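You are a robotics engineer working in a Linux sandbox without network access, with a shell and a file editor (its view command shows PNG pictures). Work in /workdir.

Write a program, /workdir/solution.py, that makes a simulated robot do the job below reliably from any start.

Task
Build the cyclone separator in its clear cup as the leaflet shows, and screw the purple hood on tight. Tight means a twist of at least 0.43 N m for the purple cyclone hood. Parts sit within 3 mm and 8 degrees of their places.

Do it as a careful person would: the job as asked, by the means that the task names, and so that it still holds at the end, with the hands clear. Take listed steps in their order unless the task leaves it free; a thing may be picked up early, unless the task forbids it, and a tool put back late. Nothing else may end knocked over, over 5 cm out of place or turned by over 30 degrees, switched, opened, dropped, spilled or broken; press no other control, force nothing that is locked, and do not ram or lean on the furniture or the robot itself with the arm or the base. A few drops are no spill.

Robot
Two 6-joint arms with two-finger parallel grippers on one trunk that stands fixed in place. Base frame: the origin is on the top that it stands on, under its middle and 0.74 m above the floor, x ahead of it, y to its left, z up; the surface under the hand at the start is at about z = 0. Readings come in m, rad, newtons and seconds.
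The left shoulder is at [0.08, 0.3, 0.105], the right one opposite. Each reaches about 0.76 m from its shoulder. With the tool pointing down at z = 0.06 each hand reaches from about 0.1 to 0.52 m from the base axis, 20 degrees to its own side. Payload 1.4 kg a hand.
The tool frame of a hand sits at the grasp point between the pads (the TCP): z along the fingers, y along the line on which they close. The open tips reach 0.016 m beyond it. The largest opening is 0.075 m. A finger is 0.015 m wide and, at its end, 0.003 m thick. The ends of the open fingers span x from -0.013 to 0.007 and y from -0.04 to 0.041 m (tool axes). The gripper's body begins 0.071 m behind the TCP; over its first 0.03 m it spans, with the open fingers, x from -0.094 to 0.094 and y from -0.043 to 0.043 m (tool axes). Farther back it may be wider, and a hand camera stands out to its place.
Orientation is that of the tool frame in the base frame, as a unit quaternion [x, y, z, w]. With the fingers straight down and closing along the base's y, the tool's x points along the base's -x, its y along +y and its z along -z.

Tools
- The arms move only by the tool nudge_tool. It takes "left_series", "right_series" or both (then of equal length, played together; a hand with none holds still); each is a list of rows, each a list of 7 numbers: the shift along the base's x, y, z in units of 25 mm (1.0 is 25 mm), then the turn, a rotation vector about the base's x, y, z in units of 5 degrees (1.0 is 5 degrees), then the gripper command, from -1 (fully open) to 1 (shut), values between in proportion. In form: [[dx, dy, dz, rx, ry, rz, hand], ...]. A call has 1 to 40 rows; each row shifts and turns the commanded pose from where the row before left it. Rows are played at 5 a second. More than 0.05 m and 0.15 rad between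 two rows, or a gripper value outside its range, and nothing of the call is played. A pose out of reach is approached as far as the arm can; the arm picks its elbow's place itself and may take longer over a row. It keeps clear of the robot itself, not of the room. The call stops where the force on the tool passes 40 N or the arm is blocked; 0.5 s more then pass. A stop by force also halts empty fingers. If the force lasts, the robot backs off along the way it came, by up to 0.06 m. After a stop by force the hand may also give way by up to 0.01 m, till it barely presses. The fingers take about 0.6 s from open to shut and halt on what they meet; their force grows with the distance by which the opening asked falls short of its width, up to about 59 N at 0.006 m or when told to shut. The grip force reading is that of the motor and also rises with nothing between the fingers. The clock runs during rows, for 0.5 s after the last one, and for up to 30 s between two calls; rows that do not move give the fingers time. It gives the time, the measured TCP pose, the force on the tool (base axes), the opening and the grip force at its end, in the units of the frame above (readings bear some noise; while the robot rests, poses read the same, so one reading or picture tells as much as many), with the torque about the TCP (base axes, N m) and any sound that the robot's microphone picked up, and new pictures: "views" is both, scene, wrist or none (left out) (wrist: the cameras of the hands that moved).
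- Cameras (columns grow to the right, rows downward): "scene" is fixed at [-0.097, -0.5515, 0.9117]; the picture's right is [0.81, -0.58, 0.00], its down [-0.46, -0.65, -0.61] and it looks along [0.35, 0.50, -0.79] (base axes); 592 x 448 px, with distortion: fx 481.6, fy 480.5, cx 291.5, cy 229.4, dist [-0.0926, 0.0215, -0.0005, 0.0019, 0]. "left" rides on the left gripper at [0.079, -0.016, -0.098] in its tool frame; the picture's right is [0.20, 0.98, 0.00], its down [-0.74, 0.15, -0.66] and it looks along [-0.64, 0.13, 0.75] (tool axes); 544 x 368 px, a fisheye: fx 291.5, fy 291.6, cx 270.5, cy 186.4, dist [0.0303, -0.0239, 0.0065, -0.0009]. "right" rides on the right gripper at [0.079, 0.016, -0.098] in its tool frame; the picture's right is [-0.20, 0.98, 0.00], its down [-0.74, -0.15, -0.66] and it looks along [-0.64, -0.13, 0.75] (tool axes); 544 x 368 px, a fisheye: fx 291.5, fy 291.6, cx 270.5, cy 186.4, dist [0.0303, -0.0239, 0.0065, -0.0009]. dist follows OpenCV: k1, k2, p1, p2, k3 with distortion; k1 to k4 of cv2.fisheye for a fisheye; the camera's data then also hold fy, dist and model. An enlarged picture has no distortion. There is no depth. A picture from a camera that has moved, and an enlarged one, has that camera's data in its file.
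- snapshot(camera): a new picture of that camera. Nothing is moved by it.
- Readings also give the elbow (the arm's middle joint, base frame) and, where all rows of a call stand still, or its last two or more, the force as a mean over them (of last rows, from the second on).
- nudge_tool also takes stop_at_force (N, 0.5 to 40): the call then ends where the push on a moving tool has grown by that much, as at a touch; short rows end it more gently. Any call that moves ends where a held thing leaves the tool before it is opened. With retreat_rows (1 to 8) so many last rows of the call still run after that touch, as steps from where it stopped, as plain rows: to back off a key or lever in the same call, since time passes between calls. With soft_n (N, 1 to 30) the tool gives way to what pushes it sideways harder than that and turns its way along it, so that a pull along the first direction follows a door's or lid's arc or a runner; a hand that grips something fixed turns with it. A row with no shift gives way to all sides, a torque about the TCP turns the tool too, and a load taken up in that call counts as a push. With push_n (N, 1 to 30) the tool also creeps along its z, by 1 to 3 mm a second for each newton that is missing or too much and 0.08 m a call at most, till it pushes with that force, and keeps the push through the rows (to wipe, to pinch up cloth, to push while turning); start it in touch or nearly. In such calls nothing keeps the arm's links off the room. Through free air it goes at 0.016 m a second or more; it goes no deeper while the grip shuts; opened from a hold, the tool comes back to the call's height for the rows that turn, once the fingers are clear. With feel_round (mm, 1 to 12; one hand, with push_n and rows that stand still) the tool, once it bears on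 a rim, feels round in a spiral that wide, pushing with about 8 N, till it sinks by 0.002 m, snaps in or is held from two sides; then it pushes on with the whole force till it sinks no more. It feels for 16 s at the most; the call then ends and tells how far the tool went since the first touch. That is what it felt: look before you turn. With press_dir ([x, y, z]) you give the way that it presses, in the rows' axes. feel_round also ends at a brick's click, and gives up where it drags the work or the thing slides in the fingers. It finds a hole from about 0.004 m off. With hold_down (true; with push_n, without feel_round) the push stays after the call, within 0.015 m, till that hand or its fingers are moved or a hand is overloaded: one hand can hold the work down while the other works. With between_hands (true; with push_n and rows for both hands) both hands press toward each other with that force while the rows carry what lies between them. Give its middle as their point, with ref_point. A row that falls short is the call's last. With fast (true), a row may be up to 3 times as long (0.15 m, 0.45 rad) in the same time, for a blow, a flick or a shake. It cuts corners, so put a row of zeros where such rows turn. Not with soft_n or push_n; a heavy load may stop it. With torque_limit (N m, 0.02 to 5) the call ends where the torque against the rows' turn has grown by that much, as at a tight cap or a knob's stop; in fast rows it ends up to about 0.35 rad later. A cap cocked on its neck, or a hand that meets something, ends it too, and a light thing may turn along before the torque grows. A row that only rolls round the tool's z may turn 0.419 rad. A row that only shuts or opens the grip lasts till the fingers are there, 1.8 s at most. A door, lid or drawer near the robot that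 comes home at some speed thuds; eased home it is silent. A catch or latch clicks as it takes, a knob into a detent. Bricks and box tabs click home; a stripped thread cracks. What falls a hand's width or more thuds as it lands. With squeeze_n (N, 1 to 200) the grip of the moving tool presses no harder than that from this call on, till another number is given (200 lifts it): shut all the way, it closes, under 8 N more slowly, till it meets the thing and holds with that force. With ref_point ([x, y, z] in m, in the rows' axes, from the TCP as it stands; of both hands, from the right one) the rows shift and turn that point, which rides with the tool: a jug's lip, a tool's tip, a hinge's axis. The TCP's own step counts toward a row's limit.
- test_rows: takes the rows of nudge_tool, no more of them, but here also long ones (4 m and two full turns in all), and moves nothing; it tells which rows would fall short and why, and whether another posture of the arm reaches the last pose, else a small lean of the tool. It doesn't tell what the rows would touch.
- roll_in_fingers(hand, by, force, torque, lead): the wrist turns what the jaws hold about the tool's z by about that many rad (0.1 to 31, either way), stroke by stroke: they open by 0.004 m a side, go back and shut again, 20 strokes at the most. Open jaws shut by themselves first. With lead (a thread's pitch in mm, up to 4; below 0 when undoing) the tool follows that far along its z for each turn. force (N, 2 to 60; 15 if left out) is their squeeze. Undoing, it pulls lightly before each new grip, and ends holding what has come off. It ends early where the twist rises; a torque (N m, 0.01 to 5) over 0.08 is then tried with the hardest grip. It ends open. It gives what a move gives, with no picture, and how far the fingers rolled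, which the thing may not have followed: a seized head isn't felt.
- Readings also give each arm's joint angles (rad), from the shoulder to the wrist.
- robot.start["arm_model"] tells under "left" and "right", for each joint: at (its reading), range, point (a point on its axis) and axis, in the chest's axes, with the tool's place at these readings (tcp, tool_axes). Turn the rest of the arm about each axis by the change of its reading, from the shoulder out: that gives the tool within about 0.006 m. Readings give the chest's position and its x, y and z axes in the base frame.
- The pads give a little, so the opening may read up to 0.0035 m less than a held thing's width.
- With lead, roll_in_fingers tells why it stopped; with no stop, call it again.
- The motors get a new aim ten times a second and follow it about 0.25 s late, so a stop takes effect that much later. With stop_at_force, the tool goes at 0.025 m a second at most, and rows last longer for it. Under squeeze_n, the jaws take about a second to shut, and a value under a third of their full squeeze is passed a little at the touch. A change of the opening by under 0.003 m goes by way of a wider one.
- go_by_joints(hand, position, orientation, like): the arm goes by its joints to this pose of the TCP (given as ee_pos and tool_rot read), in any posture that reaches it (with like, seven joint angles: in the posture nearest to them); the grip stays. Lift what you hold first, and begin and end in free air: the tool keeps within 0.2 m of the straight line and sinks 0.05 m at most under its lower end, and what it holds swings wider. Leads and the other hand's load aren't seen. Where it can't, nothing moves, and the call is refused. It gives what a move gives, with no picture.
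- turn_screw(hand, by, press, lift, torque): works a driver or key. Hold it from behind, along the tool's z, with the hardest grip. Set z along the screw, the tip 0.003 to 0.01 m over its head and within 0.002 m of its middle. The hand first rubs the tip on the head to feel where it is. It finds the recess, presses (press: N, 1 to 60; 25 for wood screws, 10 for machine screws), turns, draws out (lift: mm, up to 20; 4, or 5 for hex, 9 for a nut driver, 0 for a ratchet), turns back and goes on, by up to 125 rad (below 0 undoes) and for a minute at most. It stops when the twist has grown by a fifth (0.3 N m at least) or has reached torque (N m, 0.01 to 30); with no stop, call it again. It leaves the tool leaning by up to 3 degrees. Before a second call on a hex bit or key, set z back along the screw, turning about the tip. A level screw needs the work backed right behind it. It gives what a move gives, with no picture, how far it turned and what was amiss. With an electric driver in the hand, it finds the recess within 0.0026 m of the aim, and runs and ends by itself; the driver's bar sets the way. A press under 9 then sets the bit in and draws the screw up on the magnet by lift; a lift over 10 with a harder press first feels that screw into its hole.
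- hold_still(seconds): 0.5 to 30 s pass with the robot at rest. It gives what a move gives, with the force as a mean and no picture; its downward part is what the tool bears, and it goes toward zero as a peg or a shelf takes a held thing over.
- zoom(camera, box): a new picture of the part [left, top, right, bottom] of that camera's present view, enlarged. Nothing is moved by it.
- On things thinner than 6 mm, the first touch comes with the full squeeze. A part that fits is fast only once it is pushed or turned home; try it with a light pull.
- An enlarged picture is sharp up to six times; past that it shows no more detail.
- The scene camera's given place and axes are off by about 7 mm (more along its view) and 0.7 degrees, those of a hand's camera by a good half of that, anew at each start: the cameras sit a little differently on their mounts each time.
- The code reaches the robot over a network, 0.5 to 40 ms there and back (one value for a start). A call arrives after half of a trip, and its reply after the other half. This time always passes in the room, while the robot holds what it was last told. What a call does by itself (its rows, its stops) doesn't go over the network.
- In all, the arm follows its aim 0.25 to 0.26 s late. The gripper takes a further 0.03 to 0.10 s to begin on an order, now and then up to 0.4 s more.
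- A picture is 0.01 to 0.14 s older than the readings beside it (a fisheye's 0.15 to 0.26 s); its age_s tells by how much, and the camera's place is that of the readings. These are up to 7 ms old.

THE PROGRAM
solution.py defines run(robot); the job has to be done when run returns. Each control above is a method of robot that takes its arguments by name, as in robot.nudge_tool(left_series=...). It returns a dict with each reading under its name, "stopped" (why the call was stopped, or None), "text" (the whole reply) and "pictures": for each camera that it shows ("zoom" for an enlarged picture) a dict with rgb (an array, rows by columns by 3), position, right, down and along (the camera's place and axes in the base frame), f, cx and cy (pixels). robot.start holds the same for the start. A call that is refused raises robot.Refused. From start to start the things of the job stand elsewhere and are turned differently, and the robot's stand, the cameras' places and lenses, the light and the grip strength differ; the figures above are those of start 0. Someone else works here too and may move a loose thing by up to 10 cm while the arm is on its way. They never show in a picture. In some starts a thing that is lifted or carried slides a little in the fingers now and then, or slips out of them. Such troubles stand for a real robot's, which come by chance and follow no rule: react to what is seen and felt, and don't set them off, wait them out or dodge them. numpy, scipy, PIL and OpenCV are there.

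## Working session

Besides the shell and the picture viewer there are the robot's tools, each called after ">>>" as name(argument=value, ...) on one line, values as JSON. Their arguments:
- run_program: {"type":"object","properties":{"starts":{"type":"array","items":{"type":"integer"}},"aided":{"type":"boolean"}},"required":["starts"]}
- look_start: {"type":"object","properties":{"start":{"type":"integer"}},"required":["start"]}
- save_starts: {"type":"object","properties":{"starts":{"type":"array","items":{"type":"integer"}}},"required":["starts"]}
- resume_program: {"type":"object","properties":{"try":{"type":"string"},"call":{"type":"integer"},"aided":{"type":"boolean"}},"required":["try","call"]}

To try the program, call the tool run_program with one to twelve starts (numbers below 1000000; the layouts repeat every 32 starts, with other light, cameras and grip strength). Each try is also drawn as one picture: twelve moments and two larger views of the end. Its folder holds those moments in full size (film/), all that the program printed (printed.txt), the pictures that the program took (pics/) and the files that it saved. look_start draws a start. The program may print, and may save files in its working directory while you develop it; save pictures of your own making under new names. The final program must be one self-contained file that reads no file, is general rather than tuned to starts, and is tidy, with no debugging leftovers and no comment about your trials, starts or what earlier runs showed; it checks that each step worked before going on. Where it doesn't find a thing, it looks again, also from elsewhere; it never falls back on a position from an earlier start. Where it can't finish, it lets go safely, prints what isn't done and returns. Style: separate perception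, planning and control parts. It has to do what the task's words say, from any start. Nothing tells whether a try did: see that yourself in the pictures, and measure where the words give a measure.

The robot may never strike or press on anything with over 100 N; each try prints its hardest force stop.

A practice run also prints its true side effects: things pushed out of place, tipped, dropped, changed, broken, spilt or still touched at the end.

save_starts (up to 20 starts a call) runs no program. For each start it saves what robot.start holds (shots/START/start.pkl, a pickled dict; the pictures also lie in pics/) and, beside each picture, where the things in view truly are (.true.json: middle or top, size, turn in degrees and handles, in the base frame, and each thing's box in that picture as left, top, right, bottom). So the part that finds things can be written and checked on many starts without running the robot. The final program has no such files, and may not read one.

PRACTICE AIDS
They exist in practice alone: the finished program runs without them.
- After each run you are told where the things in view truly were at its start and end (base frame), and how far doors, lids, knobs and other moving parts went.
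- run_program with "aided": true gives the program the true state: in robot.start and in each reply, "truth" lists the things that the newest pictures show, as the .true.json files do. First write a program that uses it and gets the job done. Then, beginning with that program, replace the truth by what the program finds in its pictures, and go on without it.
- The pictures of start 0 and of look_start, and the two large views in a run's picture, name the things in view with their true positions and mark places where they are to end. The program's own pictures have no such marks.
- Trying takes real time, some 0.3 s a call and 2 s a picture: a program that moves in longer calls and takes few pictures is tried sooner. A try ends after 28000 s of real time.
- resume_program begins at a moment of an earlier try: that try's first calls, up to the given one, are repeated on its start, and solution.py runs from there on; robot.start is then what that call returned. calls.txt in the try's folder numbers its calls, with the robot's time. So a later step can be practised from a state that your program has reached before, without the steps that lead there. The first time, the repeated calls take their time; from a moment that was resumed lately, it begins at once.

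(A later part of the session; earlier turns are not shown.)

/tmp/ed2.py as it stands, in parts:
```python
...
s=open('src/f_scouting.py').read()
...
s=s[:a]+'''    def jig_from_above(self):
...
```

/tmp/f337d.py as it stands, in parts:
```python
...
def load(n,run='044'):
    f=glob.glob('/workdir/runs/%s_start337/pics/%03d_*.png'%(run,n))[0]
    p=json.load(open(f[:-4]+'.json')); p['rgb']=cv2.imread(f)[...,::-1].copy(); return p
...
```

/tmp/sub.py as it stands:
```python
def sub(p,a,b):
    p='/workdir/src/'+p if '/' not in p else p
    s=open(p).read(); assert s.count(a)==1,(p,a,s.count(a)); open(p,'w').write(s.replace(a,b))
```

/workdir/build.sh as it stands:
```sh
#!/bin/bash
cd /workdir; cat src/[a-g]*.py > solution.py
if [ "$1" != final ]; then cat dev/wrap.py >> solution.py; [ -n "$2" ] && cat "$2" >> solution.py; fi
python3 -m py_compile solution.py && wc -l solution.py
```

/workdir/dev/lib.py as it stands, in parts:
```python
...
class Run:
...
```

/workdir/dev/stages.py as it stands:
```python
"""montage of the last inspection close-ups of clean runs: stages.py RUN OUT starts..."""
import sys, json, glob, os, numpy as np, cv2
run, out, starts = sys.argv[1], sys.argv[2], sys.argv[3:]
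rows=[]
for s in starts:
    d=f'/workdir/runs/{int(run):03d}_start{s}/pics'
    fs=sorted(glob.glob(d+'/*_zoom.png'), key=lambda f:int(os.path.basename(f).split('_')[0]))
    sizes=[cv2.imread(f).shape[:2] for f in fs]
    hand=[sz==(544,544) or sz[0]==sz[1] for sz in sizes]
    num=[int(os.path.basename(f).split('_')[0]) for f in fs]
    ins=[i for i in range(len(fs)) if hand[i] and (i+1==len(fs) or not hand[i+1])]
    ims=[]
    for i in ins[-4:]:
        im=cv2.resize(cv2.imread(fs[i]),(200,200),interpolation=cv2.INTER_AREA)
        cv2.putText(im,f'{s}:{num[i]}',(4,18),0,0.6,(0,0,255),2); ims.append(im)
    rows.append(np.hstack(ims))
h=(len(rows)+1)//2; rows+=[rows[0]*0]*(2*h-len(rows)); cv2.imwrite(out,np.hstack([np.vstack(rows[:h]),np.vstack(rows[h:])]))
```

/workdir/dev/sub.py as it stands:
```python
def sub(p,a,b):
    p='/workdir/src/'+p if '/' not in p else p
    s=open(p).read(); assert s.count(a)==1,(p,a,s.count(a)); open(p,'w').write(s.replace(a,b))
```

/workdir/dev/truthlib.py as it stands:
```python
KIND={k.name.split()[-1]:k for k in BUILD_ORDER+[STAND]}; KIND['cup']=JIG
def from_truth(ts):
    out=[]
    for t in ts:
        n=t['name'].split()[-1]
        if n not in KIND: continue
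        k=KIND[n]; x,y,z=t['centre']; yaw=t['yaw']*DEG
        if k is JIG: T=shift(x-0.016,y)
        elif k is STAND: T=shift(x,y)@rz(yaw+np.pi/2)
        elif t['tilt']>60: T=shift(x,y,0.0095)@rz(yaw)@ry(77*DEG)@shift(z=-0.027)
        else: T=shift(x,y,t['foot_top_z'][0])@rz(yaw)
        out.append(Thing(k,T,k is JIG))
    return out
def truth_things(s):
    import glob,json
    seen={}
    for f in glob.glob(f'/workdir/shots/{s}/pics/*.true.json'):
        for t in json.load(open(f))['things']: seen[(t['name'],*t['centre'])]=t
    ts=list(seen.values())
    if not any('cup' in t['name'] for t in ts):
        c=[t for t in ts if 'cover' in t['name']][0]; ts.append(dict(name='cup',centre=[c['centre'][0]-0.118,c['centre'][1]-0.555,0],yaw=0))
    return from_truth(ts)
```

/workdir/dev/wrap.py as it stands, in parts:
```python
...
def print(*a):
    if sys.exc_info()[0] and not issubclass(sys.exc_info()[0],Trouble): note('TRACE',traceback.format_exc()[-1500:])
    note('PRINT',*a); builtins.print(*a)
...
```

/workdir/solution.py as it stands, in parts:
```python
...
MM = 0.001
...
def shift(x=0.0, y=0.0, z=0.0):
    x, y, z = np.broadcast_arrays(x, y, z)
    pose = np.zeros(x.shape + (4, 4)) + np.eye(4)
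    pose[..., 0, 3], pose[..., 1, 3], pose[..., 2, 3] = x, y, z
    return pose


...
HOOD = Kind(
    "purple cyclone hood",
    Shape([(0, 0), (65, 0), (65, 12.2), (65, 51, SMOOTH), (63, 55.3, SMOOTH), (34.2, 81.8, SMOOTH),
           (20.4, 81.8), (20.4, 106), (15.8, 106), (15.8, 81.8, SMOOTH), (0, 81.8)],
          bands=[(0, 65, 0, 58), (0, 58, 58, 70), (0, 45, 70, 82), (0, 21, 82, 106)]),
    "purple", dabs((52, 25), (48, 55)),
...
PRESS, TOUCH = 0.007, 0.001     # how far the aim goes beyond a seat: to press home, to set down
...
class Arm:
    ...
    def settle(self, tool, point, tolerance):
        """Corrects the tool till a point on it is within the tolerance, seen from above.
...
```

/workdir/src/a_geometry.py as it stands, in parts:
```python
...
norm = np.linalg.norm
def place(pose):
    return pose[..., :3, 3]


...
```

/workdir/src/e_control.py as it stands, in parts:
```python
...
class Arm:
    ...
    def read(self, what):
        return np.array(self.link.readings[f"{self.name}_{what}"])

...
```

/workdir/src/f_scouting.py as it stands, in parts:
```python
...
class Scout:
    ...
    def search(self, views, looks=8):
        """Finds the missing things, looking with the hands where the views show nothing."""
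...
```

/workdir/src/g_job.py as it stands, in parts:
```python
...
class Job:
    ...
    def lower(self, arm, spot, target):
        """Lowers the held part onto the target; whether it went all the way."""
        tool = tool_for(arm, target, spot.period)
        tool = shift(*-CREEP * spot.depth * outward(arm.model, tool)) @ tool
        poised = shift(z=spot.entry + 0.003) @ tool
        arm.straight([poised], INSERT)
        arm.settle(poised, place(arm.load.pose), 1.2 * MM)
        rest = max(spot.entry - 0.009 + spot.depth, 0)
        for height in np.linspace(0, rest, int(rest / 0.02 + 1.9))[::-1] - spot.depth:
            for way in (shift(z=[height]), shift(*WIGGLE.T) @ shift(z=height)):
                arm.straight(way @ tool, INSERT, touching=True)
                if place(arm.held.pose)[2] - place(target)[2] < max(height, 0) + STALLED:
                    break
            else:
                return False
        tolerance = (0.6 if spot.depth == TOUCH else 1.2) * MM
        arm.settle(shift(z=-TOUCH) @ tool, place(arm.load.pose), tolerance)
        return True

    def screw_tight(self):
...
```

```bash
cd /workdir
python3 dev/stages.py 57 /tmp/s1.png 364 365 366 367 368 369 370 371 372 373 374 375
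cat > dev/putcreep.py <<'E'
"""how the stack shifts while the hood is put on"""
exec(open('/workdir/dev/lib.py').read())
import re
def stack(v,jig):
    P={}
    for t in v['truth']:
        n=t['name'].split()[-1]; p=(np.array(t['centre'][:2])-place(jig)[:2])*1000
        if n in('deck','disc','cartridge','shroud') and norm(p)<9: P[n]=p
        if n=='cone' and norm(p)<45: P['cone%d'%(round((np.degrees(np.arctan2(p[1],p[0]))-30)/60)%6)]=p
    return P
out=[]
for d in [d for n in sys.argv[1:] for d in sorted(glob.glob('/workdir/runs/%03d_start*'%int(n)))]:
    R=Run('%d.%s'%(int(d.split('/')[-1][:3]),d.split('start')[-1])); L=open(d+'/notes.txt').read().split('\n')
    seat=[(i,l) for i,l in enumerate(L) if 'measure_seated' in l]
    try: ia,la=[x for x in seat if ' cartridge ' in x[1]][-1]; ib,lb=[x for x in seat if ' hood ' in x[1]][-1]
    except IndexError: continue
    A,B=(stack(R.views[int(re.search(r' v(\d+) ',l).group(1))],R.true_jig) for l in (la,lb))
    D=[B[k]-A[k] for k in A if k in B]
    j=max(i for i in range(ib) if 'T at' in L[i]); k=next(i for i in range(j,ib) if '== lower' in L[i])
    F=np.array([re.search(r'F \[([^\]]*)\]',l).group(1).split() for l in L[j:k]],float); e=re.search(r'err \[([^\]]*)\]',L[j]).group(1).split()[:3]
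    if D: out.append((*np.mean(D,0),k-j-1,*F[:,:2].sum(0)))
    print(d.split('/')[-1],'creep',np.mean(D,0).round(1) if D else None,len(D),'press F',F[0],'err',e,'settles',k-j-1,'F',F[1:].mean(0).round(1) if len(F)>1 else '')
o=np.array(out); print('mean',o[:,:2].mean(0),'sd',o[:,:2].std(0))
for lo,hi in((0,0),(1,2),(3,7)):
    m=(o[:,2]>=lo)&(o[:,2]<=hi); print(lo,hi,m.sum(),o[m,:2].mean(0),'rms',np.sqrt((o[m,:2]**2).sum(1).mean()))
E
python3 dev/putcreep.py 47 42 39 38 32 2>&1 | cut -c1-130 | sed -n '1,24p;$p' ; python3 dev/putcreep.py 47 42 39 38 32 2>&1 | tail -4
```

```text
047_start2058 creep [0.7 0. ] 10 press F [-1.  1.  4.] err ['1.0', '0.2', '8.1'] settles 6 F [-1.   0.2 -0.2]
047_start2060 creep [0.5 0.6] 10 press F [-0.  0.  5.] err ['-0.3', '0.6', '7.6'] settles 5 F [-1.4  0.   2.4]
047_start2061 creep [ 0.5 -0.1] 10 press F [-0.  2.  3.] err ['1.6', '-0.2', '8.3'] settles 5 F [-0.8  0.2  0. ]
047_start2064 creep [ 0.3 -0.1] 10 press F [-2. -0.  5.] err ['1.1', '-1.7', '8.1'] settles 5 F [-0.4  0.6  0.2]
047_start2068 creep [-0.6  0.5] 10 press F [ 3. -0.  4.] err ['0.1', '0.7', '7.9'] settles 3 F [ 0.   0.  -1.3]
047_start2069 creep [0.3 0.1] 8 press F [-1.  0.  3.] err ['-0.3', '0.8', '7.2'] settles 4 F [-1.2  0.5 -1. ]
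047_start2070 creep [-0.2  0.4] 10 press F [2. 0. 4.] err ['0.1', '0.2', '7.6'] settles 4 F [-0.5 -0.5 -0.8]
047_start2072 creep [0.4 0.2] 10 press F [0. 0. 6.] err ['0.1', '-0.9', '7.8'] settles 4 F [-0.8 -1.   2.5]
047_start2073 creep [-0.1 -0.3] 10 press F [-0. -1.  4.] err ['-1.5', '-1.4', '9.0'] settles 0 F 
047_start283 creep [ 0.  -0.3] 10 press F [1. 1. 6.] err ['-0.4', '1.3', '7.4'] settles 3 F [-2.3 -0.3  0.3]
047_start344 creep [1.  0.5] 10 press F [-1. -0.  5.] err ['-0.1', '0.3', '7.3'] settles 5 F [-1.  -0.2  0. ]
047_start345 creep [0.5 0.3] 10 press F [-1.  0.  4.] err ['-0.9', '-1.3', '8.6'] settles 4 F [-0.8 -0.2 -1.5]
042_start288 creep [0.3 0.3] 10 press F [2. 2. 2.] err ['0.5', '0.4', '7.7'] settles 4 F [ 0.8  0.2 -0.5]
042_start291 creep [0.2 0. ] 10 press F [-1.  1.  3.] err ['-0.0', '0.1', '7.1'] settles 5 F [-1.6 -1.2  1. ]
042_start293 creep [0.3 0.1] 10 press F [1. 2. 4.] err ['0.2', '0.4', '7.5'] settles 5 F [-1.4 -0.6  0.8]
042_start295 creep [0.3 0.2] 10 press F [1. 1. 4.] err ['0.1', '0.4', '7.4'] settles 4 F [-1.  -0.5  0. ]
042_start297 creep [0.3 0.5] 10 press F [0. 1. 4.] err ['0.9', '-0.9', '8.0'] settles 3 F [-0.7 -2.   0.7]
042_start299 creep [ 0.  -0.4] 10 press F [1. 2. 4.] err ['-0.1', '-0.8', '7.6'] settles 4 F [-2.  -0.8  0.5]
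042_start300 creep [0.4 0.2] 10 press F [ 0. -2.  5.] err ['0.3', '-0.1', '7.3'] settles 5 F [-1.4 -0.4  0.4]
042_start302 creep [-0.3  0.7] 10 press F [1. 2. 1.] err ['0.1', '0.1', '7.2'] settles 4 F [-0.2  0.   0.2]
042_start304 creep [ 0.7 -0.3] 10 press F [0. 0. 4.] err ['0.6', '-1.3', '7.4'] settles 5 F [-1.4  0.   1.8]
042_start307 creep [0.6 0.1] 10 press F [1. 0. 5.] err ['-1.4', '0.4', '7.8'] settles 4 F [-1.  -0.8 -1. ]
042_start309 creep [0.9 0.1] 9 press F [-1.  1.  4.] err ['-0.3', '0.8', '7.6'] settles 4 F [-0.2  0.5 -2.5]
042_start315 creep [0.3 0. ] 10 press F [1. 0. 4.] err ['-0.4', '0.9', '7.2'] settles 3 F [-0.3 -0.3  0.7]
3 7 50 [0.213 0.189] rms 0.5218268302231504
mean [0.127 0.114] sd [0.394 0.311]
0 0 9 [-0.311 -0.256] rms 0.5897268670984713
1 2 1 [-0.2 -0.3] rms 0.3605551275463988
3 7 50 [0.213 0.189] rms 0.5218268302231504
```

View /tmp/s1.png

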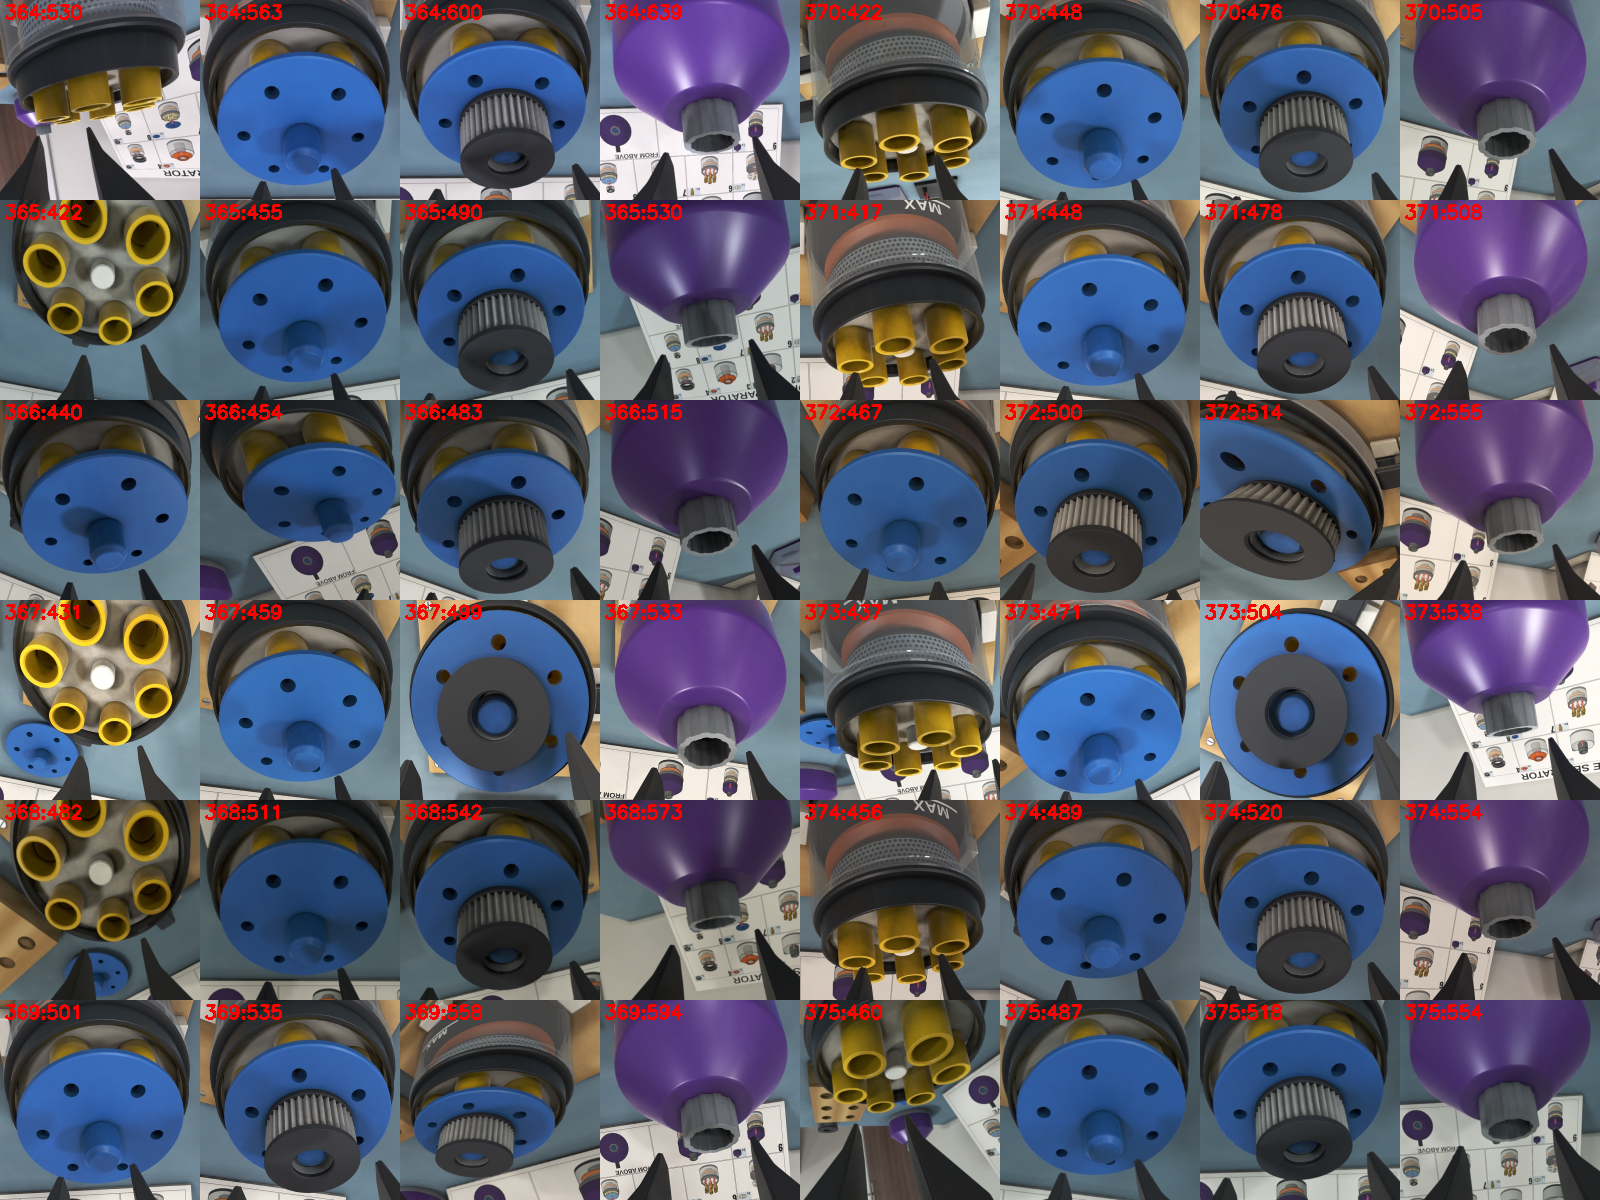

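```bash
cd /workdir && python3 dev/final2.py 42 47; cat > dev/deckdrift.py <<'E'
"""the deck's true offset and turn after its own check and after each cone"""
exec(open('/workdir/dev/lib.py').read())
import re
A=[]
for d in [d for n in sys.argv[1:] for d in sorted(glob.glob('/workdir/runs/%03d_start*'%int(n)))]:
    R=Run('%d.%s'%(int(d.split('/')[-1][:3]),d.split('start')[-1])); s=d.split('/')[-1][4:]; seq=[]
    for l in open(d+'/notes.txt'):
        if 'measure_seated' in l and re.search(r' (deck|cone|disc|cartridge) sup',l):
            v=R.views[int(re.search(r' v(\d+) ',l).group(1))]; T={t['name'].split()[-1]:t for t in v['truth']}
            if 'deck' in T:
                p=(np.array(T['deck']['centre'][:2])-place(R.true_jig)[:2])*1000
                if norm(p)<9: seq.append((*p,T['deck']['yaw']%60-30,re.search(r' (deck|cone|disc|cartridge) sup',l).group(1)[:2]))
    print(s,' '.join('%s(%d,%d,%d)'%(x[3],*np.round(x[:3])) for x in seq)); A.append((seq[0][:3],seq[-1][:3]))
A=np.array(A); print('rms first',np.sqrt((A[:,0]**2).mean(0)),'last',np.sqrt((A[:,1]**2).mean(0)),'mean last',A[:,1].mean(0))
E
python3 dev/deckdrift.py 47 42 | cut -c1-150
```

```text
tube        n 24 mean [0.21 0.37] rms 0.91 top [1.  1.4 1.4 1.4 1.4] tilt max 0.0 
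skirt       n 24 mean [0.38 0.42] rms 1.17 top [1.4 1.4 1.4 2.  2.2] tilt max 0.0 
shroud      n 24 mean [0.33 0.12] rms 0.84 top [1.  1.4 1.4 1.4 1.4] tilt max 0.0 
deck        n 24 mean [0.46 0.17] rms 1.06 top [1.4 1.4 1.4 2.  2.2] tilt max 0.0 yaw sd 1.0 max 2
cone        n144 mean [0.34 0.1 ] rms 1.11 top [2.2 2.3 2.3 2.5 2.8] tilt max 0.0 
disc        n 24 mean [0.29 0.08] rms 1.02 top [1.  1.  1.4 1.4 2. ] tilt max 0.0 yaw sd 0.7 max 1
cartridge   n 24 mean [ 0.58 -0.  ] rms 1.38 top [2.  2.  2.2 2.2 2.2] tilt max 0.0 
worst cone  n 24 mean [0.65 0.29] rms 1.62 top [2.2 2.3 2.3 2.5 2.8] tilt max 0.0 
start2058 de(1,1,0) co(1,1,0) co(1,0,-1) co(1,0,-1) co(0,1,-2) co(1,1,-1) co(0,0,-1) di(0,0,-1) di(0,0,-1) ca(0,0,-1) ca(0,0,-1) ca(0,0,-1)
start2060 de(1,0,0) co(0,-2,0) co(0,-2,1) co(0,-1,0) co(0,-1,0) co(0,-1,0) co(-1,0,0) di(-1,0,0) di(-1,0,0) ca(0,0,0) ca(0,0,0) ca(0,0,0)
start2061 de(1,0,0) co(1,0,0) co(1,2,-1) co(1,1,-1) co(1,1,0) co(0,2,-1) co(0,1,-1) di(0,1,-1) di(0,1,-1) ca(0,1,-1) ca(0,1,-1) ca(0,1,-1)
start2064 de(0,0,0) co(0,2,-1) co(0,0,-1) co(0,0,0) co(1,0,-2) co(2,0,-1) co(2,0,-1) co(1,1,-1) di(1,1,-1) di(1,1,-1) ca(1,1,-1) ca(1,1,-1) ca(0,0,-1)
start2068 de(0,1,0) co(0,1,0) co(0,1,0) co(0,1,0) co(0,0,-1) co(0,0,0) co(1,0,0) di(1,0,0) di(1,0,0) ca(1,0,0) ca(1,0,0) ca(1,0,0)
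start2069 de(0,0,0) co(0,0,0) co(0,1,0) co(0,0,1) co(-1,0,0) co(-1,0,0) co(0,-1,-1) di(0,-1,-1) di(0,-1,-1) ca(0,-1,-1) ca(0,-1,-1) ca(0,-1,-1)
start2070 de(1,0,0) co(1,1,1) co(0,0,0) co(0,0,0) co(0,0,0) co(1,1,-1) co(0,-1,1) di(0,-1,1) di(0,-1,1) di(0,-1,1) ca(0,-1,1) ca(0,-1,1) ca(0,0,1) ca(
start2072 de(0,1,0) co(-1,1,0) co(0,-1,0) co(0,-1,-1) co(0,1,1) co(-1,1,1) co(0,0,1) di(-1,0,1) di(-1,0,1) ca(-1,0,1) ca(-1,0,1) ca(-1,0,1)
start2073 de(1,0,0) co(0,0,1) co(0,0,1) co(0,-1,0) co(0,-1,1) co(0,-1,1) co(0,-2,1) di(0,-2,1) di(0,-2,1) ca(0,-2,1) ca(0,-2,1) ca(0,-1,1)
start283 de(1,-1,0) co(1,-1,0) co(0,-1,0) co(1,-1,0) co(1,0,0) co(0,0,1) co(0,0,-2) di(0,0,-2) di(0,0,-2) ca(0,0,-2) ca(0,0,-2) ca(0,0,-2)
start344 de(1,0,0) co(2,0,1) co(2,0,1) co(2,0,1) co(2,0,1) co(2,0,1) co(2,0,1) co(1,-1,1) co(1,0,0) co(1,0,-1) co(0,0,-1) co(0,1,-1) di(0,1,-1) di(0,1
start345 de(-1,0,0) co(-1,0,0) co(0,-1,0) co(0,-1,2) co(0,-1,2) co(1,0,1) co(1,0,1) co(0,0,0) di(0,0,0) di(0,0,0) ca(0,0,0) ca(0,0,0) ca(0,0,0)
start288 de(1,0,0) co(0,0,0) co(0,0,0) co(0,0,0) co(0,0,-1) co(1,-1,0) co(1,-1,1) di(1,-1,1) ca(1,-1,1)
start291 de(1,-1,0) co(0,0,0) co(0,-1,-1) co(0,-1,-1) co(0,-1,-1) co(-1,-1,0) co(-1,0,0) di(-1,0,0) ca(-1,0,0)
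start293 de(-1,0,0) co(-1,0,0) co(-1,-1,0) co(-1,0,-1) co(0,-1,-1) co(0,-1,-2) co(0,0,-1) di(0,0,-1) ca(0,0,-1)
start295 de(0,0,0) co(1,0,0) co(1,1,1) co(-1,0,1) co(0,0,0) co(1,0,1) co(1,0,0) di(1,0,0) ca(1,0,0)
start297 de(1,0,0) co(1,0,0) co(0,0,0) co(0,0,-1) co(0,0,0) co(0,1,0) co(0,-1,0) di(0,-1,0) ca(0,0,0)
start299 de(-1,1,0) co(-1,1,0) co(-1,0,-1) co(0,-1,-1) co(0,0,-2) co(1,-1,-1) co(1,0,-1) di(1,0,-1) ca(1,0,-1)
start300 de(1,-1,0) co(1,-1,0) co(0,-1,0) co(0,-1,-1) co(0,0,-1) co(0,1,-1) co(0,1,-1) di(0,1,-1) ca(0,1,-1)
start302 de(1,1,0) co(1,0,0) co(0,0,0) co(0,-1,0) co(1,-1,-1) co(1,0,-1) co(-1,0,-1) di(-1,0,-1) ca(-1,0,-1)
start304 de(1,-1,0) co(1,-1,1) co(1,-1,1) co(1,-1,1) co(1,-1,1) co(0,1,-1) co(0,1,-1) di(0,1,-1) ca(0,1,-1)
start307 de(0,-1,0) co(1,0,0) co(-1,0,1) co(-1,0,1) co(-1,0,1) co(-1,0,1) co(-1,-1,0) di(-1,0,0) ca(-1,0,0)
start309 de(0,1,0) co(0,0,0) co(0,0,0) co(0,1,0) co(-1,1,0) co(-1,1,0) co(0,0,0) di(0,0,0) ca(0,0,0)
start315 de(0,0,0) co(0,0,0) co(0,-1,0) co(0,-1,0) co(1,-1,0) co(0,0,0) co(1,1,0) di(1,1,0) ca(1,1,0)
rms first [0.816 0.677 0.   ] last [0.612 0.54  0.866] mean last [ 0.042  0.042 -0.333]
```

```bash
cd /workdir && python3 - <<'E'
exec(open('dev/sub.py').read())
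sub('g_job.py','''        tolerance = (0.6 if spot.depth == TOUCH else 1.2) * MM
        arm.settle(shift(z=-TOUCH) @ tool, place(arm.load.pose), tolerance)
        return True
''','''        if arm.load.thing.kind is not HOOD:     # which the cup's neck centres
            tolerance = (0.6 if spot.depth == TOUCH else 1.2) * MM
            arm.settle(shift(z=-TOUCH) @ tool, place(arm.load.pose), tolerance)
        return True
''')
E
python3 dev/lint.py; ./build.sh final; mkdir -p old/src_058; cp src/*.py old/src_058/; cp solution.py old/final_058.py; diff old/final_057.py solution.py
```

```text
unused: []
undefined: []
dups []
2581 solution.py
2528,2529c2528,2530
<         tolerance = (0.6 if spot.depth == TOUCH else 1.2) * MM
<         arm.settle(shift(z=-TOUCH) @ tool, place(arm.load.pose), tolerance)
---
>         if arm.load.thing.kind is not HOOD:     # which the cup's neck centres
>             tolerance = (0.6 if spot.depth == TOUCH else 1.2) * MM
>             arm.settle(shift(z=-TOUCH) @ tool, place(arm.load.pose), tolerance)
```

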